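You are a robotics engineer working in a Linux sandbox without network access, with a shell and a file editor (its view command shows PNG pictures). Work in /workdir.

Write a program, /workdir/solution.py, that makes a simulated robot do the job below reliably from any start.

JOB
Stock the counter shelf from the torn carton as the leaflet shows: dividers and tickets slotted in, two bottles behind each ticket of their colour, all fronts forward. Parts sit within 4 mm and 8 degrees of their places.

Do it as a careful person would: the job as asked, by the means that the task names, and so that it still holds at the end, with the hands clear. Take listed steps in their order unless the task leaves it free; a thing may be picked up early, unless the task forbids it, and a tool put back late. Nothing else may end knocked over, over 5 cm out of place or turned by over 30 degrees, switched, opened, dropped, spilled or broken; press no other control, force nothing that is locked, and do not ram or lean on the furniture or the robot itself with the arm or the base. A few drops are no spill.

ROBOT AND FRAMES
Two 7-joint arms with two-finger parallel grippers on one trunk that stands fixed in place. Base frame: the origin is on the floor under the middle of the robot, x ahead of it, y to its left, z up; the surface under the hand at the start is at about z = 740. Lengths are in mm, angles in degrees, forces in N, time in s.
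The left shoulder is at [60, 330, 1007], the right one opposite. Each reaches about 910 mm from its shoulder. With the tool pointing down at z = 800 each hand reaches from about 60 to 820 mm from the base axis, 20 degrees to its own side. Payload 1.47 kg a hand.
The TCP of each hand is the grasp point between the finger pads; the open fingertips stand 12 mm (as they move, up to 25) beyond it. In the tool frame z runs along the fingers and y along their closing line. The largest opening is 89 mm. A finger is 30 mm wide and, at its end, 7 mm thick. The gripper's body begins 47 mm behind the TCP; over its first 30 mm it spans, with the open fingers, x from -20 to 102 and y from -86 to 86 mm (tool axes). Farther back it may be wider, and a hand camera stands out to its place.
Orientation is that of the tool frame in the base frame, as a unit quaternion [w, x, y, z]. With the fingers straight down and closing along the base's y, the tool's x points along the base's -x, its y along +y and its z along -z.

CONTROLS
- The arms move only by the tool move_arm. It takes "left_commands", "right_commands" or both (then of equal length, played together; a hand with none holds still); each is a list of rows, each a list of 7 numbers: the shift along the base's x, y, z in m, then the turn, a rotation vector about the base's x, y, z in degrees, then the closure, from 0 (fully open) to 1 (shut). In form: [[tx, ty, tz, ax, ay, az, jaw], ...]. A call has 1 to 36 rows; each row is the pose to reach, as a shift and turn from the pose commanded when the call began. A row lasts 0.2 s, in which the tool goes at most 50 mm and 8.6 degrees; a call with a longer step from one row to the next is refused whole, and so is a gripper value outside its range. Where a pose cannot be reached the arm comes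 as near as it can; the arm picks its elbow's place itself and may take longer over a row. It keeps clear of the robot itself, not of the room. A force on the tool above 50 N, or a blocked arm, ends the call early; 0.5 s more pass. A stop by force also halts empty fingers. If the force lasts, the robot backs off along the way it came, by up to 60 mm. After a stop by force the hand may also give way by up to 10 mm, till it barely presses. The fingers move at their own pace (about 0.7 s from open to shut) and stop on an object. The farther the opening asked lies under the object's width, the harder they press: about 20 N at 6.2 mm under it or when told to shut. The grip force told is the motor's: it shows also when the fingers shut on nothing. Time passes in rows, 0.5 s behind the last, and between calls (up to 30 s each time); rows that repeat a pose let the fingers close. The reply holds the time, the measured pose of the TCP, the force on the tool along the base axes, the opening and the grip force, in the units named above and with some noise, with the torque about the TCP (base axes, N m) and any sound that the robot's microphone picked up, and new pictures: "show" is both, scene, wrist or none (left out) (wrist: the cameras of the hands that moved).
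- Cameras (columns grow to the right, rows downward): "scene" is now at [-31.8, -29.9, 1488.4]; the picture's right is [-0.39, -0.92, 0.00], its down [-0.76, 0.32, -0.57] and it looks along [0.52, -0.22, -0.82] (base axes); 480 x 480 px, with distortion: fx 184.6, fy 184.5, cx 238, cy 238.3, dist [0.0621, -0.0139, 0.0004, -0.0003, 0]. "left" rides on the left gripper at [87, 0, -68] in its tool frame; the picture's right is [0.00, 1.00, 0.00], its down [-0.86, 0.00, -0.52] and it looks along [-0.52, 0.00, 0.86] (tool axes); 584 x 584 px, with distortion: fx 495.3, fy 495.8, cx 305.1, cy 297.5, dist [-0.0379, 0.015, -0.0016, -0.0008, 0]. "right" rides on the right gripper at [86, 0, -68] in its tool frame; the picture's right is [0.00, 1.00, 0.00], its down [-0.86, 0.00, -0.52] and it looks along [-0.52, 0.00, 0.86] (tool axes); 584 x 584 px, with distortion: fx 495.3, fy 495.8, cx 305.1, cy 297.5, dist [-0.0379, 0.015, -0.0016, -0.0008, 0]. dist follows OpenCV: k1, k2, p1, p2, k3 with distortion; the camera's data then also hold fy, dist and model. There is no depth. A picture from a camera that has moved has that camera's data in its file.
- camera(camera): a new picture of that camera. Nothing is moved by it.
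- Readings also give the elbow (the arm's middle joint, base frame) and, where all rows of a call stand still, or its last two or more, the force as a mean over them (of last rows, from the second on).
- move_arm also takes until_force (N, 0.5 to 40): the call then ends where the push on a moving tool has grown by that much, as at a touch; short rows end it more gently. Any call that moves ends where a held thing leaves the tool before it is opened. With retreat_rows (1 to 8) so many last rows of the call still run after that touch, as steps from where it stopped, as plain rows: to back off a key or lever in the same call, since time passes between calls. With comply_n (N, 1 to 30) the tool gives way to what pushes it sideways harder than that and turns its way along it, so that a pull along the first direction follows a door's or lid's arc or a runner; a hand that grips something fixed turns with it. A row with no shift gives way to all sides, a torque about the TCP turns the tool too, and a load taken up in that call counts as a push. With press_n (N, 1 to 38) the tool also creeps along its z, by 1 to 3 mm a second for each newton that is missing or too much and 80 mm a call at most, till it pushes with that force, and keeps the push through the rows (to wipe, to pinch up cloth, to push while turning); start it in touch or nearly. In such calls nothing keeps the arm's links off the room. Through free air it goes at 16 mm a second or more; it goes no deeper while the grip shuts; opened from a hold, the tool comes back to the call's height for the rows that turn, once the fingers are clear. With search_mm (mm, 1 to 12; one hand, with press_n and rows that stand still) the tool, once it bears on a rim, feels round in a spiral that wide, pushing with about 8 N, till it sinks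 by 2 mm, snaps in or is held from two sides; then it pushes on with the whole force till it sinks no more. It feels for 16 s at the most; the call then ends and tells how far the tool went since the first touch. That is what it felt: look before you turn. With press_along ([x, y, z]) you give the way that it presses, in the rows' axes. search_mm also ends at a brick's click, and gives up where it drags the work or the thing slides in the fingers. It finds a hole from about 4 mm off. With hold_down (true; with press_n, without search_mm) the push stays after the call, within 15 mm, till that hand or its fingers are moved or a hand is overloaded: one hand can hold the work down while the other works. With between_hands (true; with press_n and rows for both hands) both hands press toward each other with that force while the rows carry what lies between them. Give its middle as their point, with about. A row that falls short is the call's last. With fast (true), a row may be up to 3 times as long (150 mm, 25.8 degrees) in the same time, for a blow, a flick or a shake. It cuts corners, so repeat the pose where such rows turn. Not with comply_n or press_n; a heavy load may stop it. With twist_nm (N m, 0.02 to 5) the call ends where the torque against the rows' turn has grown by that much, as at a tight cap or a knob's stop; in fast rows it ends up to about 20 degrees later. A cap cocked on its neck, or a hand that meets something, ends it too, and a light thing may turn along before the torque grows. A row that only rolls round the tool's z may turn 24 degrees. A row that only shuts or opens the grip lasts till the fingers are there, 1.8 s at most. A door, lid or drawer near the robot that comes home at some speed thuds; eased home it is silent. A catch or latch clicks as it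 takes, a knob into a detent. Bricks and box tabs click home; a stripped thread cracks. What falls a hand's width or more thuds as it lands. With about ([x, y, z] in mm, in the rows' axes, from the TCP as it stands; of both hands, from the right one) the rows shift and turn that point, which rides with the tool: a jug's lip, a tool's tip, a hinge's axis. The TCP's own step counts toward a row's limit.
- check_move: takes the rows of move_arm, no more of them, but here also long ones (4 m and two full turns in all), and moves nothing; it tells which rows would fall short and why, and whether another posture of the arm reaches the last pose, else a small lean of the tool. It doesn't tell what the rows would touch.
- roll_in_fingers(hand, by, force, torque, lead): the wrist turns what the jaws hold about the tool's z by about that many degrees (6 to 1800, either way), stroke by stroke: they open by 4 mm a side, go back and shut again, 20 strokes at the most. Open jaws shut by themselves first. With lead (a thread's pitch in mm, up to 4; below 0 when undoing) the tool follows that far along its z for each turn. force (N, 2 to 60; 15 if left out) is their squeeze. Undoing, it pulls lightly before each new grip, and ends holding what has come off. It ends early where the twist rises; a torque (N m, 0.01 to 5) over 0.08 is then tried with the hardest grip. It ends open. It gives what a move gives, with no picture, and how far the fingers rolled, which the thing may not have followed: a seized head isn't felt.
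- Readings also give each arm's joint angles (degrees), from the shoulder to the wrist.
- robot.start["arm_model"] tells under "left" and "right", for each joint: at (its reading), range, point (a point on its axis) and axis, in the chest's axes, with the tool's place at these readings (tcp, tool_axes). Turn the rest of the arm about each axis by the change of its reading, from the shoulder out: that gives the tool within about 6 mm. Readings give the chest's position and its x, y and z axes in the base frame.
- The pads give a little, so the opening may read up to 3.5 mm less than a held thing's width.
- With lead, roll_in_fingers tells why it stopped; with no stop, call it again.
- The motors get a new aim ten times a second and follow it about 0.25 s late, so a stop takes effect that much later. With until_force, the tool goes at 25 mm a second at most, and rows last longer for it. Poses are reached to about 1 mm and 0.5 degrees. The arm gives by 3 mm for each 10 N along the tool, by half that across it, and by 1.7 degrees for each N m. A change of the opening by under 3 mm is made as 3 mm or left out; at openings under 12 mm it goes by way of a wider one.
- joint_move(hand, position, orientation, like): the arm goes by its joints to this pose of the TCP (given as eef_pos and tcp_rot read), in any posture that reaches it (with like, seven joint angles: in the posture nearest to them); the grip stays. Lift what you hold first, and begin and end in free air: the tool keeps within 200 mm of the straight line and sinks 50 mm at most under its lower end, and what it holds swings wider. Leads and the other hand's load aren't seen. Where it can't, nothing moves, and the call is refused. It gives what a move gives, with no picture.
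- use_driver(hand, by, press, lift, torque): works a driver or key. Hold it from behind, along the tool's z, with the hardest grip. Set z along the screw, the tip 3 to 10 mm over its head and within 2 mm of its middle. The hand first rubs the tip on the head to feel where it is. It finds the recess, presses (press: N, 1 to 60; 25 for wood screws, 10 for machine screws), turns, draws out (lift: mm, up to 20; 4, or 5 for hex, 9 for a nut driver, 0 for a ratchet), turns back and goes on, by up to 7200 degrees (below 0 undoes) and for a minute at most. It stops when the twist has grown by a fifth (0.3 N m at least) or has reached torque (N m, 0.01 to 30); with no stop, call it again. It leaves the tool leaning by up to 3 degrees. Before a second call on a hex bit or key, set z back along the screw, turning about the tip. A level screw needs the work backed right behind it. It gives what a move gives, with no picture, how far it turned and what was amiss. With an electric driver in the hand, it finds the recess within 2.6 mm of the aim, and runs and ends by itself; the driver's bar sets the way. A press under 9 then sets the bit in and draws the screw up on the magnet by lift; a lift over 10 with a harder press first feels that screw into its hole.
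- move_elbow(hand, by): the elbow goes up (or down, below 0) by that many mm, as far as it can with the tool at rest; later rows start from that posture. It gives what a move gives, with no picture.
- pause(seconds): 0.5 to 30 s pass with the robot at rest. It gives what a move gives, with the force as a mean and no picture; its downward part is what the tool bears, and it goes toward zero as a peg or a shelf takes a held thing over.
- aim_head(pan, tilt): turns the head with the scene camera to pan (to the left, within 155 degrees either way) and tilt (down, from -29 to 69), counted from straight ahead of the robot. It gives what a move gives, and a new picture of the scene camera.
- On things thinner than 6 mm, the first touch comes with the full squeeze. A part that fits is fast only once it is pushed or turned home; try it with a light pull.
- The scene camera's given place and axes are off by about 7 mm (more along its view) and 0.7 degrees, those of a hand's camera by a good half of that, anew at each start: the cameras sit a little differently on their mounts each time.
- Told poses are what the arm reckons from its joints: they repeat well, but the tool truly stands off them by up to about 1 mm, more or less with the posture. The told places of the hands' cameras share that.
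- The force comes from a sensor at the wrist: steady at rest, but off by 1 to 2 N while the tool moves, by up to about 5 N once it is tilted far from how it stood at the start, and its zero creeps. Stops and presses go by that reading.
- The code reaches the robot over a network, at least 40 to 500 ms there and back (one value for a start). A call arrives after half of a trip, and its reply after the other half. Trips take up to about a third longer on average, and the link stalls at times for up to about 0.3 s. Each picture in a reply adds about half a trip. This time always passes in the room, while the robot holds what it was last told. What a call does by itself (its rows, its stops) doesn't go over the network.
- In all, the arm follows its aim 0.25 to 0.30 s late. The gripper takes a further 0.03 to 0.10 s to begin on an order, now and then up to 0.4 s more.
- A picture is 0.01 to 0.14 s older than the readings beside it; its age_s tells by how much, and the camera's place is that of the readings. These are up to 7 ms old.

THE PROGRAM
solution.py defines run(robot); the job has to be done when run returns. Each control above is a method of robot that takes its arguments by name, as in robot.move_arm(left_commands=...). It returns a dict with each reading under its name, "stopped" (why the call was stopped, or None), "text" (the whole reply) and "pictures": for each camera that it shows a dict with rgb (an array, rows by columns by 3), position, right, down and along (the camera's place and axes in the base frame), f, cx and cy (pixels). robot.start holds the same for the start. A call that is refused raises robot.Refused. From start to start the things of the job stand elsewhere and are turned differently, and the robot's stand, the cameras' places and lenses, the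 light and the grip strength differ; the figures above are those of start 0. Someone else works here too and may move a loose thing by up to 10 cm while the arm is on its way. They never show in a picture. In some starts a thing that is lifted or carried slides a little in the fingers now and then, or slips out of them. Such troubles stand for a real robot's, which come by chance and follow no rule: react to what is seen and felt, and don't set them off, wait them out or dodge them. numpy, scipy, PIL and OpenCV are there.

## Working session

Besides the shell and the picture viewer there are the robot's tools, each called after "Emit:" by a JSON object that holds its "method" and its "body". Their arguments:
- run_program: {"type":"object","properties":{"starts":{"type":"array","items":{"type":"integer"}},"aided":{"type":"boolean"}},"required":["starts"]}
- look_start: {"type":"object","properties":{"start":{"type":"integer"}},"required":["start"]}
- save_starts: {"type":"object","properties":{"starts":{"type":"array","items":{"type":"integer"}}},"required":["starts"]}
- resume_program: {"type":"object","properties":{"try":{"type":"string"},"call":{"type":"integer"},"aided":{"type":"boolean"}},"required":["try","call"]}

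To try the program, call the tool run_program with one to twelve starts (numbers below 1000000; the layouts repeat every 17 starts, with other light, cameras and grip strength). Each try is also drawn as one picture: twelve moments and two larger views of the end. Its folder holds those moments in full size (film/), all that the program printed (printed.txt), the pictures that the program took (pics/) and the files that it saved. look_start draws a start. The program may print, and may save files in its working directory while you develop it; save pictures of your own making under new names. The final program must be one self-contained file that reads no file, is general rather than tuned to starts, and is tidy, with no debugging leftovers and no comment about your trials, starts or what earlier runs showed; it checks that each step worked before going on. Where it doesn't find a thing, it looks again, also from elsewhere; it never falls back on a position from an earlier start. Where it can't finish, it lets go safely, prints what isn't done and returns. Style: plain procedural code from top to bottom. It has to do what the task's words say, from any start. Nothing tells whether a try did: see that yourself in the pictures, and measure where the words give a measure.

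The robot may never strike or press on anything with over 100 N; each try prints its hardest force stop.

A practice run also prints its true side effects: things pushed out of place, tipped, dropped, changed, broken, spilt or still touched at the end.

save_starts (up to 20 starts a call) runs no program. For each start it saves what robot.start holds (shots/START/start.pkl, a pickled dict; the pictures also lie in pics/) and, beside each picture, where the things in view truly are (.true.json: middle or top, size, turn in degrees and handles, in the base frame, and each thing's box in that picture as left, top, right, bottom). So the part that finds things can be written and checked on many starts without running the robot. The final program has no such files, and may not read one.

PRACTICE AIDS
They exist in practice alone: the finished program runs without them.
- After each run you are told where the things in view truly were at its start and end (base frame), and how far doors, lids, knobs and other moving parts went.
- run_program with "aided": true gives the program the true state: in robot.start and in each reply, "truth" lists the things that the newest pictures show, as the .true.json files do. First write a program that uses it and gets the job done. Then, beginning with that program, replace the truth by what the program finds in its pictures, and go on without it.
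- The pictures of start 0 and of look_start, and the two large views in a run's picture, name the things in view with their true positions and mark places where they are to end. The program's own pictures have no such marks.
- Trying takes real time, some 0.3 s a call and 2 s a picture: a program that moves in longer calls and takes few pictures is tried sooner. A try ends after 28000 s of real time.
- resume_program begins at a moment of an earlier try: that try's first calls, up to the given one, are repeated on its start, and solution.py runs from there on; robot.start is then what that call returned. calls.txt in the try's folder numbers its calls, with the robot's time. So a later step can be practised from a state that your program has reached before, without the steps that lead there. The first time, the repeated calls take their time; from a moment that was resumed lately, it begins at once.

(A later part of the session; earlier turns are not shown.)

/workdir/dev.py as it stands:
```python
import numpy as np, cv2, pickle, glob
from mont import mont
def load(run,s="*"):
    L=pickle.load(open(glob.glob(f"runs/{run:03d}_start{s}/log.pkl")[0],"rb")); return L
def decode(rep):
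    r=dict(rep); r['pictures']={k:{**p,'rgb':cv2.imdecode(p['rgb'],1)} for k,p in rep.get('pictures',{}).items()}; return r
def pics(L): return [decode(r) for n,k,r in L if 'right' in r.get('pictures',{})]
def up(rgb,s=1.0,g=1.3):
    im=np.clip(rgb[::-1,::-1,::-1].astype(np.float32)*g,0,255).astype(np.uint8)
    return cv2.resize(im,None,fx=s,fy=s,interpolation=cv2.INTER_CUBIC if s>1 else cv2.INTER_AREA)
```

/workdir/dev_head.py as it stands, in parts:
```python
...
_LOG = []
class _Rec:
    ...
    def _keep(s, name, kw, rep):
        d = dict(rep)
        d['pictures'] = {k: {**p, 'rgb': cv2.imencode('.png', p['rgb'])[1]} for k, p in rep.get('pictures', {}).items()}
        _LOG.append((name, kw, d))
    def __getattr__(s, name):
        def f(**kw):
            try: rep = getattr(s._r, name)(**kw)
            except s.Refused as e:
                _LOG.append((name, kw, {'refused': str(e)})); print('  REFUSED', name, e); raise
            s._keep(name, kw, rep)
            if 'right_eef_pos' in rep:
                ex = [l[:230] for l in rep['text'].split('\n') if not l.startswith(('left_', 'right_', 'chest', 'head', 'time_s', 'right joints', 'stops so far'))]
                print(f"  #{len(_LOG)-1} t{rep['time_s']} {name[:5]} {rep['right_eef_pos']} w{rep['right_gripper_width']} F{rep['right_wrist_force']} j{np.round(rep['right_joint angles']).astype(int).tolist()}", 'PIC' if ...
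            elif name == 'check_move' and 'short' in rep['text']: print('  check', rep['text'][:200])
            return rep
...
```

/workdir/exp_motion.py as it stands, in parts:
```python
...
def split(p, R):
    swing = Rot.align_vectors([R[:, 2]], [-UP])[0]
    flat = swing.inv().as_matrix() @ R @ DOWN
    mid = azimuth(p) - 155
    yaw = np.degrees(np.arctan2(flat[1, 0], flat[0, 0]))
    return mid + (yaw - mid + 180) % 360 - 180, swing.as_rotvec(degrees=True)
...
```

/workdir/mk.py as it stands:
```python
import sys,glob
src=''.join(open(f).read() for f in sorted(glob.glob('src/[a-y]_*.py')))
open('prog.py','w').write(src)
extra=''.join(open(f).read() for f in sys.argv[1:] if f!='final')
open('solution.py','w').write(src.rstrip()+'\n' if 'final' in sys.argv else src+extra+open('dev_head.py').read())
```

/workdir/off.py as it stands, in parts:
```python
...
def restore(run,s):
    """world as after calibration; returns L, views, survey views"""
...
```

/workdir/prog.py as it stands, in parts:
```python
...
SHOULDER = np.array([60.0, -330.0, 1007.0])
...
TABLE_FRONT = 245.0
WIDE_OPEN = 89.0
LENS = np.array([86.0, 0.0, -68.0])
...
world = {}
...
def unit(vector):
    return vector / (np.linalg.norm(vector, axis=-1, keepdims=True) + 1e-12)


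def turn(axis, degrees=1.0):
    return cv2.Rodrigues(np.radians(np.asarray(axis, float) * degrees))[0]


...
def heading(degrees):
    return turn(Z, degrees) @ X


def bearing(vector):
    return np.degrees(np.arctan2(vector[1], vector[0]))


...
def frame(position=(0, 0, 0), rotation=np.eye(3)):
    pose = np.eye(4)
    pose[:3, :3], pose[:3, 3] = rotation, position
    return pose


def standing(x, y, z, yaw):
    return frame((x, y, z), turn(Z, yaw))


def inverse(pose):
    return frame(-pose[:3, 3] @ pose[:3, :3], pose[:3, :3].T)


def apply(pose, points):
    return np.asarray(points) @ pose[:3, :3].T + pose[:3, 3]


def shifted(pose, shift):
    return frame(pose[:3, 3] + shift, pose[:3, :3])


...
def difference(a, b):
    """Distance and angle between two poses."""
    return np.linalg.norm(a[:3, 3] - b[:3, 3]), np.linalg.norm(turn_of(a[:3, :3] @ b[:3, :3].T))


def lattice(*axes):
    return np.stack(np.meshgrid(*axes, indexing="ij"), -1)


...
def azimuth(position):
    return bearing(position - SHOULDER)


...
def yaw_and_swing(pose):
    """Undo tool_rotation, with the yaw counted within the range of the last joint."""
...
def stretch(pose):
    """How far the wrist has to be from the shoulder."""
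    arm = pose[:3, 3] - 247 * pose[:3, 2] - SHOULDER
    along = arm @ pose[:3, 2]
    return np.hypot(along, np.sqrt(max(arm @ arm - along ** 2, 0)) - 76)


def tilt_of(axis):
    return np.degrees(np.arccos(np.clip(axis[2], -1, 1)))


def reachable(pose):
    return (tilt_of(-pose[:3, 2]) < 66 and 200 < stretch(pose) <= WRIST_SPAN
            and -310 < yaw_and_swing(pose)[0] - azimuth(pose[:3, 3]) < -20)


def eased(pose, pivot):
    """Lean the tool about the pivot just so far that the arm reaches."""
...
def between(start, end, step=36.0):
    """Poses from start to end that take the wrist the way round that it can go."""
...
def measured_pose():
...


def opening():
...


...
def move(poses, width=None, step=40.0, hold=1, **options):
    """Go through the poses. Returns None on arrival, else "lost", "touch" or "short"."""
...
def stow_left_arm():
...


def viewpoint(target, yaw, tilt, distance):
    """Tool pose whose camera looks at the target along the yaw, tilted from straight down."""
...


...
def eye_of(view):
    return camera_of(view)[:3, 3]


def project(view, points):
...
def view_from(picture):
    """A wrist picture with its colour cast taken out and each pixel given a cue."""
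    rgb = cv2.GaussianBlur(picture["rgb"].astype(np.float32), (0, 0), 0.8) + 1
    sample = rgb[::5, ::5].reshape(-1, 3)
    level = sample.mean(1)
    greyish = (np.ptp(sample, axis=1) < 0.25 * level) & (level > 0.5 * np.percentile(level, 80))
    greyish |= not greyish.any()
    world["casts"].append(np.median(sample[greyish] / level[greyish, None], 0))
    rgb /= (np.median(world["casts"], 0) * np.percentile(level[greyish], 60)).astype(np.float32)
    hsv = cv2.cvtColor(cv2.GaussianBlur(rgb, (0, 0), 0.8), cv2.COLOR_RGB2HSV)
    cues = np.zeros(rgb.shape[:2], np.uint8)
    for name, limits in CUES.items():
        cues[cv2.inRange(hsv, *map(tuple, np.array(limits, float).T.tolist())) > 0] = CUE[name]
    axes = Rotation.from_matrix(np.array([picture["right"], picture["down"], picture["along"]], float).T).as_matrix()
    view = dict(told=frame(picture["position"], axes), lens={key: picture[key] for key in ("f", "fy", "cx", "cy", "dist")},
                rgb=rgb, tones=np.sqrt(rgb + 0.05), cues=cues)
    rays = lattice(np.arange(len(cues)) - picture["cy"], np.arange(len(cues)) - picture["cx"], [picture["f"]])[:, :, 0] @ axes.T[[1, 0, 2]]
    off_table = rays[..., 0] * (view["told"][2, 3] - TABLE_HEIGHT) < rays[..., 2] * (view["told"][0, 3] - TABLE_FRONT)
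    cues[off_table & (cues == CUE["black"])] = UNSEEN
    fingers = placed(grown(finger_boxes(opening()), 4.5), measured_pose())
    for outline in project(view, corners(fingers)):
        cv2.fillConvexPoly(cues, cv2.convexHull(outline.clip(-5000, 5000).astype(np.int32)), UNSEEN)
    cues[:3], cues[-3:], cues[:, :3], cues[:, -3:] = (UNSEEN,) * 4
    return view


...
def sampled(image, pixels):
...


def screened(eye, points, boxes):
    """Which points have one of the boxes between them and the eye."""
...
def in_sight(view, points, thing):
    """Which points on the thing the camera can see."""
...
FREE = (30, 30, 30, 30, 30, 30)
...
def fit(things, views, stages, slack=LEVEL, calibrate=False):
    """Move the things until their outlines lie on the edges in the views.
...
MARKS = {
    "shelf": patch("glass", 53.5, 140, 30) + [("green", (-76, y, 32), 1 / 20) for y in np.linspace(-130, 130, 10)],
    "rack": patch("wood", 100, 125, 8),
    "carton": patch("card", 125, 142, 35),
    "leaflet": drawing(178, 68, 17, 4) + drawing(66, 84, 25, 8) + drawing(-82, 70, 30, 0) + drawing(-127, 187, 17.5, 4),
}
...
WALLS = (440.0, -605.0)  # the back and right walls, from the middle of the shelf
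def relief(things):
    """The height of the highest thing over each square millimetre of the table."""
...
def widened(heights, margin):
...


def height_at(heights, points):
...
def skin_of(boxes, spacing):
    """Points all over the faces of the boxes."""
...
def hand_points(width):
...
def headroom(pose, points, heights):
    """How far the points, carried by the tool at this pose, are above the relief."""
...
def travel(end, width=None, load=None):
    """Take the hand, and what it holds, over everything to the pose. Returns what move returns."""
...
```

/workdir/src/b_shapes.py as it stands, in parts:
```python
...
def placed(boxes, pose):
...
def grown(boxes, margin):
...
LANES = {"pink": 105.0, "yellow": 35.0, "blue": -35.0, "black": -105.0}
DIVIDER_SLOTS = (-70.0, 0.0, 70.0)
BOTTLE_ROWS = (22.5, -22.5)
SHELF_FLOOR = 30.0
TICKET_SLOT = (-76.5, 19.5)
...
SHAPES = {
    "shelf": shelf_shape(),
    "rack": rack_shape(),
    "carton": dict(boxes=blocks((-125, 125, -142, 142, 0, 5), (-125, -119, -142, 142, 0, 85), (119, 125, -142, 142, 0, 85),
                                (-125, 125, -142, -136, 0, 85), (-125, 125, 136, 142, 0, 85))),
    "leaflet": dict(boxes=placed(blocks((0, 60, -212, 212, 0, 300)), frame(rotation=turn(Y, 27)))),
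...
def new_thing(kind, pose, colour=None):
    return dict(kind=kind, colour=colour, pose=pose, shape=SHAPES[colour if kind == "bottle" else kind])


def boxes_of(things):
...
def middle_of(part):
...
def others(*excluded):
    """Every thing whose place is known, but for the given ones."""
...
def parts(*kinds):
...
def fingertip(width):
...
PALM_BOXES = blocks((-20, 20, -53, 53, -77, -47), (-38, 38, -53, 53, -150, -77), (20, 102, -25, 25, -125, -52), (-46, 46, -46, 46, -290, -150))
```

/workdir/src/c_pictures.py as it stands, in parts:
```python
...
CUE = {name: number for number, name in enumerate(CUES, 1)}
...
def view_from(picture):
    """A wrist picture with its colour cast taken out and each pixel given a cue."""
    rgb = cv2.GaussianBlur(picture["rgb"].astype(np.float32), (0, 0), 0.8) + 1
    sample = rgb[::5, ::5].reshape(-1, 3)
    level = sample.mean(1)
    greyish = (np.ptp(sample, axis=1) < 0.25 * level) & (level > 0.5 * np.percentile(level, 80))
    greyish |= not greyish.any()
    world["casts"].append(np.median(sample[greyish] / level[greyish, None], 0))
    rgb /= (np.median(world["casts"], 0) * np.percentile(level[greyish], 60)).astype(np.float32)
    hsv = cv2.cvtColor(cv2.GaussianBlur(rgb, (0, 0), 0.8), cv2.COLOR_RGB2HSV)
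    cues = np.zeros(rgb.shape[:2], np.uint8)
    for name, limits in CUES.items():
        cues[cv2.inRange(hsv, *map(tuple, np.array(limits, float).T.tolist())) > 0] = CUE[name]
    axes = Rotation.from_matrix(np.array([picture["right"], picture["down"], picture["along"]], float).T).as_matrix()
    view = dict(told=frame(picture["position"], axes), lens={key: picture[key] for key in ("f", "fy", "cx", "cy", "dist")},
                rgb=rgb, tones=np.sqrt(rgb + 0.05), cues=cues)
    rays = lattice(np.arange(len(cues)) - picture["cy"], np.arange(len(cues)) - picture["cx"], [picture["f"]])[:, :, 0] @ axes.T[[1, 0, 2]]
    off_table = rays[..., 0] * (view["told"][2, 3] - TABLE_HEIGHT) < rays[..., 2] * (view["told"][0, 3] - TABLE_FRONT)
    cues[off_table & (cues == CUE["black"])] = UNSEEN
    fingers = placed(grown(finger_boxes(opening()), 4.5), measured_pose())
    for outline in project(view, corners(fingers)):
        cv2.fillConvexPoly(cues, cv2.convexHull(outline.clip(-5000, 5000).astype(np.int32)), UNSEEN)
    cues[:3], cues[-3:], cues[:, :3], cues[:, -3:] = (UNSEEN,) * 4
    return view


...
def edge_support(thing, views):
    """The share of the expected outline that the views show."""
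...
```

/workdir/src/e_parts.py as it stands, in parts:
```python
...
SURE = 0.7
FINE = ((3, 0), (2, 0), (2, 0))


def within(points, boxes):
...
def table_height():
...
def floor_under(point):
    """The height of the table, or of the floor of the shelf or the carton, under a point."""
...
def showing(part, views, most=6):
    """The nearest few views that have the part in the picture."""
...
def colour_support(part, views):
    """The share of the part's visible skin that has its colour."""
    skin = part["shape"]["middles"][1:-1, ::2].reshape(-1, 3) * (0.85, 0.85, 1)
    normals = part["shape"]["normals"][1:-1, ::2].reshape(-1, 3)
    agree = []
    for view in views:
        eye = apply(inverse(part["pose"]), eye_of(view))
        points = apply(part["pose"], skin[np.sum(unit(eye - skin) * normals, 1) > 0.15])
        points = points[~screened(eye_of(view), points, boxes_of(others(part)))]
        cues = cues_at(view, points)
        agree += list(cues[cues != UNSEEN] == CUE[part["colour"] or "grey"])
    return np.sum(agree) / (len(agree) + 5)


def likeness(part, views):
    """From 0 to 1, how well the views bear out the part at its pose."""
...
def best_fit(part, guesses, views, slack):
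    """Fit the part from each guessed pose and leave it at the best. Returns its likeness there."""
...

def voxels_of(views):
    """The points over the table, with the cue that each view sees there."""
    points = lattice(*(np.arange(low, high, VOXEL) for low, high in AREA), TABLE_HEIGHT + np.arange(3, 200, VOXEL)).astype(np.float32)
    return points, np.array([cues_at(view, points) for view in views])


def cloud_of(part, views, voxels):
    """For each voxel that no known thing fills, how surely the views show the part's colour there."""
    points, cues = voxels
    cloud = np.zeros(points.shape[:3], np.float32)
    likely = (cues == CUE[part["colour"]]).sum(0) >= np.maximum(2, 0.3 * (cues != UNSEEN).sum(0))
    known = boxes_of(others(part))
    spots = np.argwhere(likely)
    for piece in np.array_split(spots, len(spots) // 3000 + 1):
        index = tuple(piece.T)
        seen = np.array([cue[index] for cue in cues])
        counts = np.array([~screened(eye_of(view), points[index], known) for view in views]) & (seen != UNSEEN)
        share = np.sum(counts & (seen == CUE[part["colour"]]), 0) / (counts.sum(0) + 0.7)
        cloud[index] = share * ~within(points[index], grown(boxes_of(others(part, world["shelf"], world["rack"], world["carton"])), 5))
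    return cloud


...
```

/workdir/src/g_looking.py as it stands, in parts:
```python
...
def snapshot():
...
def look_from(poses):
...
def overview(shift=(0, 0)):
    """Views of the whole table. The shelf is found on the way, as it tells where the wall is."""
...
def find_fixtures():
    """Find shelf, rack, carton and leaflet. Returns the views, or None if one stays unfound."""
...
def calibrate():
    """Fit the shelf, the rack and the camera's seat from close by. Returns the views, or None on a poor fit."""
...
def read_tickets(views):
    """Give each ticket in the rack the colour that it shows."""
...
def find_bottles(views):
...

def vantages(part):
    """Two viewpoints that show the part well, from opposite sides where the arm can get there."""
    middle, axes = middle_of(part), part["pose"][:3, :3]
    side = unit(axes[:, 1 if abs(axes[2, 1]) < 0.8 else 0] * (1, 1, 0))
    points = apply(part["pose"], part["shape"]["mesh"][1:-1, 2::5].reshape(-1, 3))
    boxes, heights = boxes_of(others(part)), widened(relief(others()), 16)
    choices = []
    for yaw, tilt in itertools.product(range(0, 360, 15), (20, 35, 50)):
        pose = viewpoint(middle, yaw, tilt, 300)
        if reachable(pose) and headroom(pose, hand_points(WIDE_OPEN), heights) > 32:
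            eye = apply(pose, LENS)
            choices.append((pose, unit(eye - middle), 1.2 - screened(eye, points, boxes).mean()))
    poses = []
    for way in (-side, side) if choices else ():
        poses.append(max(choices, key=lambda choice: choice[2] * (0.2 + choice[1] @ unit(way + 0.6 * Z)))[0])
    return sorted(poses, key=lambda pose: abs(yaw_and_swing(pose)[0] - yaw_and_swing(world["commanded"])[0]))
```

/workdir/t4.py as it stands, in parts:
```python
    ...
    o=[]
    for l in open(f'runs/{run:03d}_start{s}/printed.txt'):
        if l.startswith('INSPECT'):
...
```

```bash
cd /workdir && python3 - <<'E'
def sub(f,a,b,n=1):
    s=open(f).read(); assert a in s,(f,a); open(f,'w').write(s.replace(a,b) if n==0 else s.replace(a,b,n))
s=open('src/g_looking.py').read(); s=s[:s.index('def vantages(part):')]
s+='''def vantages(part):
    """Two viewpoints that show the part well: both faces of a bottle, the nearer face of a plate from left and right."""
    middle, axes = middle_of(part), part["pose"][:3, :3]
    side = unit(axes[:, 1 if abs(axes[2, 1]) < 0.8 else 0] * (1, 1, 0))
    side *= np.sign(side @ (SHOULDER - middle))
    points = apply(part["pose"], part["shape"]["mesh"][1:-1, 2::5].reshape(-1, 3))
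    boxes, heights = boxes_of(others(part)), widened(relief(others()), 16)
    choices = []
    for yaw, tilt in itertools.product(range(0, 360, 15), (20, 35, 50)):
        pose = viewpoint(middle, yaw, tilt, 300)
        if reachable(pose) and headroom(pose, hand_points(WIDE_OPEN), heights) > 32:
            eye = apply(pose, LENS)
            choices.append((pose, unit(eye - middle), 1.2 - screened(eye, points, boxes).mean()))
    poses = []
    for angle in ((0, 180) if part["kind"] == "bottle" else (-45, 45)) if choices else ():
        wanted = unit(turn(Z, angle) @ side + 0.6 * Z)
        poses.append(max(choices, key=lambda choice: choice[2] * (0.2 + choice[1] @ wanted))[0])
    return sorted(poses, key=lambda pose: abs(yaw_and_swing(pose)[0] - yaw_and_swing(world["commanded"])[0]))


def inspect(part):
    """Look at the part from close by and bring its pose and facing up to date. False if it is not there."""
    part["views"] = look_from(vantages(part))
    if refit(part, part["views"]) < SURE:
        return False
    read_facing(part, part["views"])
    return True


'''
open('src/g_looking.py','w').write(s)
sub('src/e_parts.py','''def voxels_of(views):''','''def stand_if_upright(part):
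    """A bottle that is all but upright on its floor is so exactly."""
    middle = middle_of(part)
    if part["kind"] == "bottle" and tilt_of(part["pose"][:3, 2]) < 3 and abs(part["pose"][2, 3] - floor_under(middle)) < 3.5:
        part["pose"] = standing(*middle[:2], floor_under(middle), bearing(part["pose"][:3, 0]))


def refit(part, views):
    """Fit the part where it is believed to be, or else near there. Returns its likeness."""
    if not views:
        return 0.0
    believed = part["pose"]
    fit([part], views, FINE, FREE)
    score, pose = likeness(part, views), part["pose"]
    if score < 0.8:
        wider = best_fit(part, [believed], views, FREE)
        if wider > score + 0.03:
            score, pose = wider, part["pose"]
    part["pose"] = pose if score >= SURE else believed
    stand_if_upright(part)
    return score


def print_on(part, view, side):
    """How richly printed a face of the part looks: above 0 like a front, below 0 like a back, 0 if not well seen."""
    low, high, depth = (41, 76, 15) if part["kind"] == "bottle" else (11, 32, 2)
    points = apply(part["pose"], lattice(np.arange(-15, 16), [side * depth], np.arange(low, high))[:, 0])
    if unit(eye_of(view) - middle_of(part)) @ part["pose"][:3, 1] * side < 0.45:
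        return 0.0
    seen = ndimage.binary_erosion(in_sight(view, points.reshape(-1, 3), part).reshape(points.shape[:2]), iterations=3)
    if seen.sum() < 150:
        return 0.0
    face = np.log(sampled(view["rgb"], project(view, points)) + 0.5)
    detail = np.linalg.norm(cv2.GaussianBlur(face, (0, 0), 1) - cv2.GaussianBlur(face, (0, 0), 2), axis=2)
    return np.log(np.percentile(detail[seen], 80) / PRINT_LEVELS[part["colour"]])


def read_facing(part, views):
    """Turn the part's pose so that its front is where the print is. Its facing stays unsure if no face shows well."""
    if part["kind"] == "divider":
        part["faced"] = True
        return
    evidence = sum(-side * max((print_on(part, view, side) for view in views), key=abs) for side in (-1, 1))
    if abs(evidence) > 0.3:
        part["faced"] = True
        part["pose"] = part["pose"] @ standing(0, 0, 0, 180 * (evidence < 0))


def voxels_of(views):''')
sub('src/e_parts.py','''FINE = ((3, 0), (2, 0), (2, 0))
''','''FINE = ((3, 0), (2, 0), (2, 0))
PRINT_LEVELS = {"pink": 0.023, "yellow": 0.034, "blue": 0.048, "black": 0.043}
''')
sub('src/b_shapes.py','''shape=SHAPES[colour if kind == "bottle" else kind])''','''shape=SHAPES[colour if kind == "bottle" else kind], faced=False, views=[])''')
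E
cat > src/h_planning.py <<'E'
# ------------------------------------------------------------------ choosing a grip

HOVER = 80.0
ROOM = ((6, 20, 0), (4, 14, 3), (2, 9, 7), (1, 7, 11))  # margin round the fingers, their opening beyond the part, cost
PADS = {  # closing axis, middle of the pads on the part, cost
    "bottle": [(Y, (0, 0, z), cost) for z, cost in ((87, 0), (95, 1), (75, 3), (102, 5), (110, 11), (122, 18))]
    + [(X, (0, 0, z), cost) for z, cost in ((87, 25), (75, 25), (60, 27), (100, 29))],
    "divider": [(Y, (x, 0, z), abs(x) / 5 + (z - 30) / 2) for x in (0, -20, 20, -45, 45) for z in (30, 38, 46)],
    "ticket": [(Y, (0, 0, z), 1.5 * (z - 33)) for z in (33, 35, 37, 40)],
}


def width_at(part, axis, height):
    mesh = part["shape"]["mesh"][1:-1]
    if axis[2]:
        return part["shape"]["height"]
    return 2 * np.interp(height + np.array([-12, 0, 12]), mesh[:, 0, 2], (mesh @ axis).max(1)).max()


def grips(part):
    """The ways to take the part from above, cheapest first.

    Each has the tool's pose on the part once it is held (grip) and before the fingers have
    turned it straight (entry), the part's width between the pads and the gap needed to get there.
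    """
    found = []
    for axis, middle, cost in PADS[part["kind"]]:
        width = width_at(part, axis, middle[2])
        for twist in (0, -15, 15, -30, 30) if part["kind"] == "bottle" and axis[1] and tilt_of(part["pose"][:3, 2]) < 1 else (0,):
            for angle, flip in itertools.product(range(-180, 180, 5), (-1, 1)):
                way = turn(axis, angle) @ (-Y if axis[2] else -Z)
                lean = tilt_of(-part["pose"][:3, :3] @ way)
                if lean < 66:
                    grip = frame(middle + way * (12 - fingertip(width)), np.c_[np.cross(flip * axis, way), flip * axis, way])
                    found.append(dict(cost=cost + abs(twist) + (lean / 12) ** 2, grip=grip, entry=standing(0, 0, 0, twist) @ grip,
                                      width=width, gap=width + abs(twist) * 0.75, exact=axis[1] and not twist))
    return sorted(found, key=lambda choice: choice["cost"])


def strain(pose, rise):
    """How awkward it is for the arm to be at the pose, to come to it along the fingers, and to rise from it."""
    if not (reachable(pose) and reachable(pose @ frame(-Z * HOVER)) and reachable(shifted(pose, Z * rise))):
        return np.inf
    return max(0, 280 - stretch(pose)) / 10 + max(0, abs(yaw_and_swing(pose)[0] - azimuth(pose[:3, 3]) + 168) - 110) / 8


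def room_for(pose, gap, width, maps):
    """The cost of the best room that the fingers have at the pose, and how far they may open there."""
    for (_, extra, cost), heights in zip(ROOM, maps):
        opened = round(min(gap + extra, WIDE_OPEN))
        if all(headroom(pose @ frame(-Z * back), hand_points(jaws), heights) > 0.8
               for back, jaws in ((0, opened), (0, round(width)), (HOVER / 2, opened), (HOVER, opened))):
            return cost, opened
    return np.inf, None


def plan_for(part, goals, exact, ignored=()):
    """The cheapest way to take the part to one of the goals (cost, pose), or None."""
    heights = relief(others(part, *ignored))
    maps = [widened(heights, margin) for margin, _, _ in ROOM]
    body, palm = grown(part["shape"]["boxes"], 3), skin_of(PALM_BOXES[:3], 10)
    best, least = None, np.inf
    for choice in grips(part):
        if choice["cost"] >= least:
            break
        source = part["pose"] @ choice["entry"]
        cost = choice["cost"] + strain(source, 30)
        if cost >= least or (exact and not choice["exact"]) or within(apply(choice["grip"], palm), body).any():
            continue
        tightness, opened = room_for(source, choice["gap"], choice["width"], maps)
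        for goal_cost, goal in goals:
            target = goal @ choice["grip"]
            lean = tilt_of(-target[:3, 2])
            total = cost + tightness + goal_cost + (lean / 12) ** 2
            if total < least and lean < (50 if exact else 66):
                total += strain(target, 90)
                if total < least:
                    crowding, released = room_for(target, choice["width"], choice["width"], maps)
                    if total + crowding < least:
                        least = total + crowding
                        best = dict(choice, cost=least, opened=opened, released=released, goal=goal)
    return best


def parking_goals(part):
    """Free spots on the table, away from shelf and rack, where a bottle can be set down and taken up again."""
    spots = lattice(np.arange(TABLE_FRONT + 95, 720, 20), np.arange(-800, 260, 20), [table_height()]).reshape(-1, 3)
    span = np.linalg.norm((spots - SHOULDER)[:, :2], axis=1)
    heights, fixtures = relief(others(part)), relief([world["shelf"], world["rack"]])
    costs = np.linalg.norm(spots - middle_of(part), axis=1) / 80 + np.maximum(0, 380 - span) / 20
    for margin, cost, relevant in ((45, np.inf, heights), (70, 6, heights), (90, 8, fixtures), (130, 3, fixtures)):
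        costs[height_at(widened(relevant, margin), spots) > table_height() + 1] += cost
    costs[(span > 650) | (apply(inverse(world["shelf"]["pose"]), spots)[:, 1] < WALLS[1] + 130)] = np.inf
    return [(costs[i] + abs(heading(yaw)[1]), standing(*spots[i], yaw)) for i in np.argsort(costs)[:25:5] for yaw in range(0, 360, 30)]


def shelf_places():
    """What goes where, in the leaflet's order."""
    spots = [("divider", None, standing(0, y, SHELF_FLOOR, 0)) for y in DIVIDER_SLOTS[::-1]]
    spots += [("ticket", colour, standing(TICKET_SLOT[0], y, TICKET_SLOT[1], -90)) for colour, y in LANES.items()]
    spots += [("bottle", colour, standing(x, y, SHELF_FLOOR, -90)) for x in BOTTLE_ROWS for colour, y in LANES.items()]
    return [dict(kind=kind, colour=colour, pose=world["shelf"]["pose"] @ pose, tries=0) for kind, colour, pose in spots]


def offset_from(part, place):
    """How far the part is from the place, in distance and angle. A divider may stand either way round."""
    middle = frame(Z * part["shape"]["height"] / 2)
    turns = (0, 180) if part["kind"] == "divider" else (0,)
    return min((difference(part["pose"] @ standing(0, 0, 0, yaw) @ middle, place["pose"] @ middle) for yaw in turns), key=lambda pair: pair[1])


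def goals_at(place, part):
    """Where the hand may let go of the part for this place.

    A ticket drops the last bit, as the fingers do not fit beside its slot. A bottle may be set down
    short of its place, where the one behind it leaves the fingers more room, and be eased back later.
    """
    if place["kind"] == "divider":
        return [(0, place["pose"] @ standing(0, 0, 0, yaw)) for yaw in (0, 180)]
    if place["kind"] == "ticket":
        return [(0, shifted(place["pose"], Z * 7))]
    shorts = (0,) if is_near(part, place["pose"]) else (0, 4, 8, 11)
    return [(min(short, 4 + short / 4), place["pose"] @ frame(-Y * short)) for short in shorts]


def is_near(part, pose):
    distance, angle = difference(part["pose"], pose)
    return distance < 18 and angle < 30 and tilt_of(part["pose"][:3, 2]) < 1


E
cat > src/i_handling.py <<'E'
# ------------------------------------------------------------------ handling

def withdraw(width):
    """Open the fingers, draw them back and rise over everything."""
    move([], width, hold=3)
    back = world["commanded"] @ frame(-Z * HOVER)
    high = shifted(back, Z * max(0, table_height() + 225 - back[2, 3]))
    move([eased(pose, pose[:3, 3]) for pose in [back] + between(back, high)], step=27)


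def take(part, plan):
    """Grip the part, after a last look from just over it. False if it is not held."""
    if travel(part["pose"] @ plan["entry"] @ frame(-Z * HOVER), plan["opened"]):
        return False
    view = snapshot()
    part["views"].append(view)
    refit(part, part["views"])
    print("HOVER", round(likeness(part, [view]), 2))
    if likeness(part, [view]) < 0.5:
        return False
    entry = part["pose"] @ plan["entry"]
    if move([entry @ frame(-Z * HOVER), entry], step=5, until_force=5) is None:
        move([], 0, hold=3)
        if -5 < opening() - plan["width"] < 4 and opening() > 0.8:
            part["grip"] = plan["grip"]
            return True
    withdraw(plan["opened"])
    return False


def lower(part, target):
    """Carry the held part over the target and let it down until it stands. Returns None, or what went amiss."""
    heights = widened(relief(others(part)), 8)
    rise = 32 - headroom(target, skin_of(placed(part["shape"]["boxes"], inverse(part["grip"])), 8), heights)
    clear_of_wall = -3 * world["shelf"]["pose"][:3, 0] * (part["kind"] == "divider")
    trouble = travel(shifted(target, Z * rise + clear_of_wall), load=part)
    if trouble:
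        return trouble
    path = [shifted(target, Z * min(rise, 48) + aside) for aside in (clear_of_wall, 0)]
    trouble = move(path + [shifted(target, -Z * (0 if part["kind"] == "ticket" else 4))], step=3, until_force=4)
    early = measured_pose()[2, 3] - target[2, 3]
    print("DOWN", trouble, round(early, 1))
    if trouble == "touch" and early > (40 if part["kind"] == "bottle" else 2):
        trouble = move([], press_n=8, search_mm=7, press_along=[0, 0, -1])
        world["commanded"] = measured_pose()
        early = measured_pose()[2, 3] - target[2, 3]
        print("SEARCH", trouble, round(early, 1))
    return "lost" if trouble == "lost" else "caught" if early > 40 else None


def transfer(part, plan):
    """Move the part as planned. Returns "missed", "lost" or "set down"."""
    if not take(part, plan):
        return "missed"
    source, target = world["commanded"], plan["goal"] @ plan["grip"]
    if part["kind"] == "bottle" and is_near(part, plan["goal"]):
        trouble = move([shifted(source, Z), shifted(target, Z), target], step=2, until_force=10)
    else:
        trouble = lower(part, target)
    if trouble in ("caught", "short", "touch"):
        trouble = lower(part, source)
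        plan = dict(plan, goal=source @ inverse(plan["grip"]), released=plan["opened"])
    part["pose"] = (measured_pose() @ inverse(plan["grip"])) if trouble == "lost" else plan["goal"]
    part["views"] = []
    withdraw(plan["released"])
    return "lost" if trouble == "lost" else "set down"


E
cat > src/y_run.py <<'E'
# ------------------------------------------------------------------ the job

def candidates(place):
    return [part for part in parts(place["kind"]) if part["colour"] == place["colour"] and part["pose"] is not None]


def sits_at(part, place):
    """Whether the part is in the place. The aim is well inside the tolerance, and nearer to it after each try."""
    distance, angle = offset_from(part, place)
    allowed = min(1.4 + 0.4 * place["tries"], 3.2) if part["kind"] == "bottle" else 3.2
    return part["faced"] and distance < allowed and angle < 1.8 * allowed


def is_filled(place):
    return any(sits_at(part, place) for part in candidates(place))


def is_loose(part):
    return not any(sits_at(part, place) for place in world["places"] if place["kind"] == part["kind"] and place["colour"] == part["colour"])


def take_stock():
    """Look over the whole table, drop what is no longer where it was, and search for all that is missing."""
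    views = overview()
    for part in parts("divider", "ticket", "bottle"):
        if part["pose"] is not None and refit(part, showing(part, views)) < SURE and not inspect(part):
            part.update(pose=None, faced=False, views=[])
    find_bottles(views)


def blocker_of(part, goals, exact, plan):
    """A loose bottle without which the part would be much easier to move, or None."""
    ends = np.array([middle_of(part), goals[0][1][:3, 3]])[:, :2]
    loose = [bottle for bottle in parts("bottle") if bottle is not part and bottle["pose"] is not None and is_loose(bottle)]
    gaps = [np.linalg.norm(ends - middle_of(bottle)[:2], axis=1).min() for bottle in loose]
    near = [loose[i] for i in np.argsort(gaps) if gaps[i] < 220]
    for count in range(1, len(near) + 1):
        easier = plan_for(part, goals, exact, near[:count])
        if easier and (plan is None or easier["cost"] < plan["cost"] - 12):
            return near[count - 1]
    return None


def advance(part, place=None, depth=0):
    """One move that brings the part to its place, or nearer to being put there."""
    if not part["views"] and not inspect(part):
        return "lost"
    if place and sits_at(part, place):
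        return "set down"
    options = [(goals_at(place, part), True)] if place and part["faced"] else []
    if part["kind"] == "bottle":
        options.append((parking_goals(part), False))
    for goals, exact in options:
        plan = plan_for(part, goals, exact)
        blocker = blocker_of(part, goals, exact, plan) if depth < 2 and (plan is None or plan["cost"] > 12) else None
        if blocker:
            part["views"] = []
            return advance(blocker, None, depth + 1)
        if plan:
            print("PLAN", part["kind"], part["colour"], exact, round(plan["cost"], 1), plan["grip"][:3, 3].round(), "lean", round(tilt_of(-(part["pose"] @ plan["entry"])[:3, 2])), round(tilt_of(-(plan["goal"] @ plan["grip"])[:3, 2])), plan["opened"], plan["released"], plan["goal"][:3, 3].round())
            outcome = transfer(part, plan)
            if outcome != "lost" and not inspect(part):
                outcome = "lost"
            print("RESULT", outcome, part["faced"], np.round(offset_from(part, place), 1) if place else "")
            return outcome
    return "missed"


def review():
    """Look at the stocked shelf from all round and measure each part anew."""
    shelf = world["shelf"]["pose"]
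    views = look_from([viewpoint(apply(shelf, (-20, y, 80)), yaw, 40, 380) for y, yaw in ((-60, -30), (60, -20), (0, -90), (0, -170), (0, -260))])
    for part in parts("divider", "ticket", "bottle"):
        score = refit(part, showing(part, views))
        print("REVIEW", part["kind"], part["colour"], round(score, 2), np.round(min(offset_from(part, p) for p in world["places"]), 1))


def run(robot):
    world.update(robot=robot, reply=robot.start, jaw=0.0, mount=np.eye(4), casts=[])
    world.update({kind: new_thing(kind, None) for kind in MARKS}, commanded=measured_pose())
    world["things"] = [world[kind] for kind in MARKS] + [new_thing(kind, None) for kind in ["divider"] * 3 + ["ticket"] * 4]
    world["things"] += [new_thing("bottle", None, colour) for colour in LANES for _ in range(2)]
    stow_left_arm()
    views = find_fixtures()
    close_views = calibrate() if views else None
    if not close_views:
        print("Nothing is done: the shelf, the rack, the carton or the leaflet was not found.")
        return
    read_tickets(close_views)
    find_bottles(views + close_views)
    world["places"] = shelf_places()
    while True:
        place = next((place for place in world["places"] if not is_filled(place)), None)
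        if place is None or place["tries"] >= 6:
            break
        place["tries"] += 1
        loose = [part for part in candidates(place) if is_loose(part)]
        if not loose or advance(min(loose, key=lambda part: offset_from(part, place)[0]), place) == "lost":
            take_stock()
    review()
    for place in world["places"]:
        if not is_filled(place):
            print("Not done:", place["colour"] or "a", place["kind"], "is not in its place.")
E
python3 mk.py && python3 - <<'E'
from off import *
L,V=restore(10,7); find_bottles(V[:22]); world['places']=shelf_places(); world['commanded']=measured_pose()
used=[]
for pl in world['places']:
    p=min([p for p in candidates(pl) if not any(p is u for u in used)],key=lambda p:offset_from(p,pl)[0]); used.append(p); t=time.time()
    for goals,exact in ((goals_at(pl,p),True),(parking_goals(p),False)):
        plan=plan_for(p,goals,exact); b=blocker_of(p,goals,exact,plan) if plan is None or plan['cost']>12 else None
        print(p['kind'],p['colour'],middle_of(p).round(),exact,plan and (round(plan['cost'],1),plan['grip'][:3,3].round().tolist(),round(tilt_of(-(p['pose']@plan['entry'])[:3,2])),plan['opened'],plan['released'],plan['goal'][:3,3].round().tolist()),b and middle_of(b).round(),round(time.time()-t,1))
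        if plan or p['kind']!='bottle': break
    p['pose']=pl['pose']; p['faced']=True
E
```

```text
divider None [635. 165. 777.] True (np.float64(5.6), [-4.0, 0.0, 42.0], 20, 24, 24, [615.0, -81.0, 770.0]) None 0.2
divider None [635. 207. 777.] True (np.float64(19.5), [-6.0, 0.0, 49.0], 30, 24, 18, [614.0, -151.0, 770.0]) None 0.7
divider None [635. 249. 777.] True None [ 508. -220.  808.] 0.5
ticket pink [610.  77. 769.] True (np.float64(0.0), [0.0, 0.0, 46.0], 0, 24, 24, [538.0, -46.0, 766.0]) None 0.2
ticket yellow [710.  77. 769.] True None [ 508. -220.  808.] 0.4
ticket blue [560.  77. 769.] True None [ 508. -220.  808.] 0.4
ticket black [660.  77. 769.] True (np.float64(18.6), [4.0, 0.0, 49.0], 20, 24, 13, [538.0, -256.0, 766.0]) [ 508. -220.  808.] 0.3
bottle pink [ 846. -426.  807.] True None None 1.5
bottle pink [ 846. -426.  807.] False (np.float64(38.8), [0.0, 5.0, 97.0], 25, 67, 67, [440.0, -440.0, 740.0]) None 2.3
bottle yellow [801. -25. 807.] True None None 0.8
bottle yellow [801. -25. 807.] False (np.float64(42.6), [0.0, 6.0, 97.0], 30, 66, 66, [400.0, -20.0, 740.0]) None 1.6
bottle blue [ 508. -220.  808.] True (np.float64(4.8), [0.0, 0.0, 108.0], 0, 45, 51, [637.0, -186.0, 770.0]) None 0.3
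bottle black [ 728. -138.  807.] True (np.float64(0.3), [1.0, 0.0, 99.0], 5, 51, 51, [637.0, -256.0, 770.0]) None 0.3
bottle pink [ 619. -546.  812.] True (np.float64(18.8), [0.0, 0.0, 108.0], 0, 51, 38, [581.0, -46.0, 770.0]) None 2.1
bottle yellow [ 729. -421.  812.] True (np.float64(20.5), [0.0, 0.0, 108.0], 0, 51, 38, [581.0, -116.0, 770.0]) None 1.6
bottle blue [ 426. -207.  808.] True (np.float64(19.0), [0.0, 0.0, 108.0], 0, 51, 38, [581.0, -186.0, 770.0]) None 0.9
bottle black [ 713. -552.  812.] True (np.float64(19.1), [-1.0, 0.0, 115.0], 5, 50, 39, [581.0, -256.0, 770.0]) None 0.4
```

Emit:
{"method": "run_program", "body": {"starts": [7], "aided": true}}

```text
start 7: the program ran to its end; ended at 519 s after 177 calls; force stops 0; side effects: none; picture: runs/012_start7/film.png
truly, at the start (base frame, mm): shelf divider middle [635.0, 250.0, 777.0], turned -90.0 degrees; shelf divider middle [635.0, 208.0, 777.0], turned -90.0 degrees; shelf divider middle [635.0, 166.0, 777.0], turned -90.0 degrees; shelf ticket middle [610.0, 78.0, 769.0], turned -90.0 degrees; travel shampoo middle [847.0, -424.0, 807.0], turned -81.0 degrees; travel shampoo middle [620.0, -545.0, 812.0], turned -117.0 degrees; shelf ticket middle [710.0, 78.0, 769.0], turned -90.0 degrees; travel shampoo middle [730.0, -420.0, 812.0], turned 50.0 degrees; travel shampoo middle [802.0, -24.0, 807.0], turned -90.0 degrees; shelf ticket middle [560.0, 78.0, 769.0], turned -90.0 degrees; travel shampoo middle [426.0, -205.0, 807.0], turned 99.0 degrees; travel shampoo middle [508.0, -219.0, 807.0], turned -116.0 degrees; shelf ticket middle [660.0, 78.0, 769.0], turned -90.0 degrees; travel shampoo middle [714.0, -551.0, 812.0], turned 175.0 degrees; travel shampoo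 middle [728.0, -137.0, 807.0], turned 155.0 degrees
truly, at the end (base frame, mm): shelf divider middle [616.0, -220.0, 799.0], turned -90.0 degrees; shelf divider middle [616.0, -150.0, 799.0], turned -90.0 degrees; shelf divider middle [614.0, -80.0, 799.0], turned -90.0 degrees; shelf ticket middle [540.0, -46.0, 782.0], turned -90.0 degrees; travel shampoo middle [847.0, -424.0, 807.0], turned -81.0 degrees; travel shampoo middle [620.0, -545.0, 812.0], turned -117.0 degrees; shelf ticket middle [710.0, 78.0, 769.0], turned -90.0 degrees; travel shampoo middle [730.0, -420.0, 812.0], turned 50.0 degrees; travel shampoo middle [802.0, -24.0, 807.0], turned -90.0 degrees; shelf ticket middle [560.0, 78.0, 769.0], turned -90.0 degrees; travel shampoo middle [426.0, -205.0, 807.0], turned 99.0 degrees; travel shampoo middle [399.0, -99.0, 807.0], turned -180.0 degrees; shelf ticket middle [660.0, 78.0, 769.0], turned -90.0 degrees; travel shampoo middle [714.0, -551.0, 812.0], turned 175.0 degrees; travel shampoo middle [728.0, -137.0, 807.0], turned 155.0 degrees; torn carton middle [650.0, -494.0, 782.0], turned -90.0 degrees
```

```bash
cd /workdir; cat > sh.sh <<'E'
#!/bin/bash
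# summary of a try
grep -v '^$' $1/printed.txt | grep -vE "^  #[0-9]+ .*\] +$" | sed -e 's/ j\[[^]]*\]//' -e 's/np.float64//g' -e 's/  */ /g' | cut -c1-${2:-200}
E
chmod +x sh.sh; ./sh.sh runs/012_start7 | head -150
```

```text
 #1 t2.5 move_ [451.9, -101.0, 1025.1] w88.8 F[-0.2, -0.1, 0.1] ["left joints allow a turn about the tool's z of: [40.0, -360.0]"]
PLAN divider None True 5.6 [-4. 0. 42.] lean 20 20 24 24 [615. -81. 770.]
HOVER 0.74
 #57 t140.8 move_ [611.3, -80.8, 816.3] w3.9 F[-0.1, 0.4, 0.0] ["stopped in row 36 (right hand): the force on the tool changed by as much as was asked; the commanded pose now lies on the row's line, a
DOWN touch 4.4
 #58 t158.2 move_ [610.3, -80.9, 815.8] w4.8 F[1.2, -1.1, 6.1] ['the right tool went since the first touch: [-0.8, 0.1, -0.2]']
SEARCH None 3.9
RESULT set down True [0.7 0.7]
PLAN divider None True 19.5 [-6. 0. 49.] lean 30 30 24 18 [ 615. -151. 770.]
HOVER 0.77
 #77 t217.7 move_ [609.0, -150.6, 818.4] w3.9 F[0.2, 0.3, 0.2] ["stopped in row 3 (right hand): the force on the tool changed by as much as was asked; the commanded pose now lies on the row's line, as
DOWN touch -0.5
RESULT set down True [0.9 0.8]
PLAN bottle blue False 2.2 [ 0. 0. 100.] lean 0 0 51 51 [ 400. -100. 740.]
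HOVER 0.6
 #99 t282.2 move_ [399.6, -99.5, 845.3] w29.9 F[-0.2, -0.1, 0.3] ["stopped in row 13 (right hand): the force on the tool changed by as much as was asked; the commanded pose now lies on the row's line,
DOWN touch 5.8
RESULT set down True 
PLAN divider None True 30.1 [-52. 0. 48.] lean 35 35 24 24 [ 615. -221. 770.]
HOVER 0.44
RESULT missed True [4.703e+02 2.000e-01]
PLAN divider None True 30.1 [-52. 0. 48.] lean 35 35 24 24 [ 615. -221. 770.]
HOVER 0.46
RESULT missed True [4.704e+02 4.000e-01]
PLAN divider None True 30.1 [-52. 0. 48.] lean 35 35 24 24 [ 615. -221. 770.]
HOVER 0.86
 #135 t402.3 move_ [562.5, -221.1, 818.5] w3.9 F[-0.3, 0.0, 0.0] ["stopped in row 3 (right hand): the force on the tool changed by as much as was asked; the commanded pose now lies on the row's line, 
DOWN touch 0.2
RESULT set down True [1.1 0.6]
PLAN ticket pink True 0.0 [ 0. 0. 46.] lean 1 0 24 24 [538. -46. 766.]
HOVER 0.87
DOWN None 0.8
RESULT set down True [2.1 2.2]
REVIEW divider None 0.95 [0.8 0.4]
REVIEW divider None 0.86 [0.5 0.1]
REVIEW divider None 0.89 [0.6 0.1]
REVIEW ticket blue 0.89 [125.7 0.4]
REVIEW ticket pink 0.95 [1.5 3. ]
REVIEW ticket black 0.28 [126.8 0. ]
REVIEW ticket yellow 0.89 [144.8 0.2]
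REVIEW bottle pink 0.94 [291.7 154.8]
REVIEW bottle pink 0.91 [273.3 172.2]
REVIEW bottle yellow 0.94 [191.3 136.6]
REVIEW bottle yellow 0.92 [174.5 174.4]
REVIEW bottle blue 0.86 [141.7 89.2]
REVIEW bottle blue 0.89 [115.7 172.2]
REVIEW bottle black 0.82 [ 98.1 115.4]
REVIEW bottle black 0.81 [322.1 84.9]
Not done: yellow ticket is not in its place.
Not done: blue ticket is not in its place.
Not done: black ticket is not in its place.
Not done: pink bottle is not in its place.
Not done: yellow bottle is not in its place.
Not done: blue bottle is not in its place.
Not done: black bottle is not in its place.
Not done: pink bottle is not in its place.
Not done: yellow bottle is not in its place.
Not done: blue bottle is not in its place.
Not done: black bottle is not in its place.
CPU 31
```

```bash
cd /workdir && python3 - <<'E'
def sub(f,a,b,n=1):
    s=open(f).read(); assert a in s,(f,a); open(f,'w').write(s.replace(a,b) if n==0 else s.replace(a,b,n))
sub('dev_head.py','''        _LOG.append((name, kw, d))''','''        d['state'] = ([(t['kind'], t['colour'], t['pose'], t['faced']) for t in world.get('things', [])], world.get('mount'), world.get('commanded'))
        _LOG.append((name, kw, d))''')
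sub('dev_head.py',"ex = [l[:230] for l in","ex = [l[:230].replace('the force on the tool changed by as much as was asked', 'TOUCH').split('; the commanded pose now')[0] for l in")
sub('src/c_pictures.py','''    axes = Rotation''','''    cues[hsv[..., 2] < 0.2] = CUE["black"]
    axes = Rotation''')
sub('src/e_parts.py','''    if not views:
        return 0.0
    return edge_support(part, views) * min(1.0, colour_support(part, views) / 0.25)''','''    if not views:
        return 0.0
    return edge_support(part, views) * (min(1.0, colour_support(part, views) / 0.25) if part["colour"] else 1.0)''')
sub('src/e_parts.py','CUE[part["colour"] or "grey"]','CUE[part["colour"]]')
E
cat >> off.py <<'E'
def state_at(L,i):
    T,m,c=L[i][2]['state']; world['things']=[dict(new_thing(k,p,col),faced=f) for k,col,p,f in T]
    for t in world['things'][:4]: world[t['kind']]=t
    world.update(mount=m,commanded=c); world['reply']=[r for n,k,r in L[:i+1] if 'right_eef_pos' in r][-1]
    if world['shelf']['pose'] is not None: world['places']=shelf_places()
E
python3 mk.py; python3 - <<'E'
from off import *
L,V=restore(12,7); find_bottles(V[:22]); world['places']=P=shelf_places(); world['commanded']=measured_pose()
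for d,pl in zip(parts('divider'),P): d['pose']=pl['pose']
T={t['colour']:t for t in parts('ticket')}; T['pink']['pose']=P[3]['pose']
b=min(parts('bottle'),key=lambda b:np.linalg.norm(middle_of(b)[:2]-[508,-220])); b['pose']=standing(400,-100,740,180)
p=T['yellow']; print([round(likeness(t,showing(t,V[15:22])),2) for t in (T['black'],T['blue'],p)])
for ign in ([],[b],parts('bottle')):
    plan=plan_for(p,goals_at(P[4],p),True,ign); print(plan and (plan['cost'],plan['grip'][:3,3],plan['opened'],plan['released']))
maps=[widened(relief(others(p)),m) for m,_,_ in ROOM]
for c in grips(p):
    s=p['pose']@c['entry']; t=goals_at(P[4],p)[0][1]@c['grip']
    if strain(s,30)<99 and c['cost']<22: print(round(c['cost'],1),c['grip'][:3,3].round(),round(tilt_of(-s[:3,2])),round(yaw_and_swing(s)[0]),room_for(s,4,4,maps),strain(t,90),room_for(t,4,4,maps),round(headroom(t,hand_points(4),maps[3]),1))
E
```

```text
[np.float64(0.63), np.float64(0.92), np.float64(0.89)]
(np.float64(41.51446957072337), array([ 7.28139535,  0.        , 50.39891026]), 18, 11)
(np.float64(41.51446957072337), array([ 7.28139535,  0.        , 50.39891026]), 18, 11)
(np.float64(41.51446957072337), array([ 7.28139535,  0.        , 50.39891026]), 18, 11)
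8.5 [ 7.  0. 43.] 35 -270 (inf, None) 1.9312547598977403 (inf, None) -21.2
8.5 [ 7.  0. 43.] 35 -90 (11, 11) 0.0 (inf, None) -4.4
11.1 [ 8.  0. 43.] 40 -270 (inf, None) 1.9202064556129486 (inf, None) -34.9
11.1 [ 8.  0. 43.] 40 -90 (inf, None) 0.0 (inf, None) -4.7
11.5 [ 7.  0. 45.] 35 -270 (inf, None) 1.9312524633078851 (inf, None) -19.2
11.5 [ 7.  0. 45.] 35 -90 (3, 18) 0.0 (inf, None) -2.4
14.1 [ 9.  0. 42.] 45 -270 (inf, None) 1.9099304249641378 (inf, None) -44.3
14.1 [ 9.  0. 42.] 45 -90 (inf, None) 0.0 (inf, None) -16.5
14.1 [ 8.  0. 45.] 40 -270 (inf, None) 1.9202041618187593 (inf, None) -32.9
14.1 [ 8.  0. 45.] 40 -90 (11, 11) 0.0 (inf, None) -2.7
14.5 [ 7.  0. 47.] 35 -270 (inf, None) 1.9312501667198205 (inf, None) -17.2
14.5 [ 7.  0. 47.] 35 -90 (3, 18) 0.0 (inf, None) -0.4
17.1 [ 9.  0. 44.] 45 -270 (inf, None) 1.9099281337863516 (inf, None) -42.3
17.1 [ 9.  0. 44.] 45 -90 (inf, None) 0.0 (inf, None) -14.5
17.1 [ 8.  0. 47.] 40 -270 (inf, None) 1.9202018680263535 (inf, None) -30.9
17.1 [ 8.  0. 47.] 40 -90 (11, 11) 0.0 (inf, None) -0.7
17.4 [10.  0. 41.] 50 -270 (inf, None) 1.9005085577486511 (inf, None) -53.6
17.4 [10.  0. 41.] 50 -90 (inf, None) 0.0 (inf, None) -19.4
19.0 [ 7.  0. 50.] 35 -270 (inf, None) 1.9312467218410845 (inf, None) -14.2
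19.0 [ 7.  0. 50.] 35 -90 (3, 18) 0.0 (11, 11) 2.6
20.1 [ 9.  0. 46.] 45 -270 (inf, None) 1.9099258426103631 (inf, None) -40.3
20.1 [ 9.  0. 46.] 45 -90 (11, 11) 0.0 (inf, None) -12.5
20.4 [10.  0. 43.] 50 -270 (inf, None) 1.9005062689838894 (inf, None) -51.6
20.4 [10.  0. 43.] 50 -90 (inf, None) 0.0 (inf, None) -17.4
21.0 [10.  0. 40.] 55 -270 (inf, None) 1.8920162797053948 (inf, None) -68.8
21.0 [10.  0. 40.] 55 -90 (inf, None) 0.0 (inf, None) -22.4
21.6 [ 8.  0. 50.] 40 -270 (inf, None) 1.92019842734112 (inf, None) -27.9
21.6 [ 8.  0. 50.] 40 -90 (11, 11) 0.0 (inf, None) 2.3
```

```bash
cd /workdir && python3 - <<'E'
from off import *
import ast
for run,s in [(10,7)]+[(11,s) for s in (0,4,9,15,16,11)]:
    L,V=restore(run,s); o=[]
    for l in open(f'runs/{run:03d}_start{s}/printed.txt'):
        if l.startswith('INSPECT') and 'ticket' in l:
            _,i,kind,col,P=l.split(' ',4); N=[v for v in V if v['i']>=int(i)][:2]
            b=[t for t in parts('ticket') if t['colour']==col][0]; p0=b['pose']; k=refit(b,N)
            o.append(f"{col} {k:.2f} e{edge_support(b,N):.2f} c{colour_support(b,N):.2f} d{np.round(difference(p0,b['pose']),1)} pr{[round(print_on(b,v,sd),1) for v in N for sd in (-1,1)]}".replace('np.float32','').replace('np.float64',''))
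    t=time.time(); find_bottles(V[:22]); print(s,o,[b['colour'] for b in parts('bottle') if b['pose'] is None],round(time.time()-t))
E
```

```text
7 ['blue 0.89 e0.89 c0.28 d[5.7 7.5] pr[0.0, (0.4), (0.9), 0.0]', 'black 0.89 e0.89 c0.57 d[3.9 5.7] pr[(1.1), 0.0, 0.0, (-0.4)]'] [] 11
0 ['blue 0.88 e0.91 c0.24 d[5.8 7.2] pr[0.0, (0.6), (0.8), 0.0]', 'black 0.93 e0.93 c0.66 d[4.  2.1] pr[(1.0), 0.0, 0.0, (-1.1)]'] [] 11
4 ['blue 0.90 e0.90 c0.41 d[5.3 6.9] pr[0.0, (0.7), (0.8), 0.0]', 'black 0.88 e0.88 c0.52 d[6.1 8.8] pr[(0.9), 0.0, 0.0, (0.1)]'] [] 11
9 ['blue 0.93 e0.93 c0.34 d[2.8 3.7] pr[(1.0), 0.0, 0.0, (-1.3)]', 'black 0.92 e0.92 c0.52 d[1.5 2.5] pr[0.0, (-1.8), (1.2), 0.0]'] [] 14
15 ['blue 0.93 e0.93 c0.48 d[0.7 0.4] pr[0.0, (-1.3), (1.1), 0.0]', 'black 0.93 e0.93 c0.59 d[1.7 2.6] pr[(1.3), 0.0, 0.0, (-1.2)]'] [] 14
16 ['blue 0.91 e0.91 c0.41 d[3.9 4.9] pr[0.0, (-1.0), (1.0), 0.0]', 'black 0.87 e0.87 c0.48 d[3.7 5.4] pr[(1.1), 0.0, 0.0, (-0.7)]'] [] 12
11 ['blue 0.92 e0.92 c0.34 d[6.  7.4] pr[0.0, (0.3), (1.1), 0.0]', 'black 0.91 e0.91 c0.52 d[6.2 8.6] pr[(1.2), 0.0, 0.0, (0.1)]'] [] 13
```

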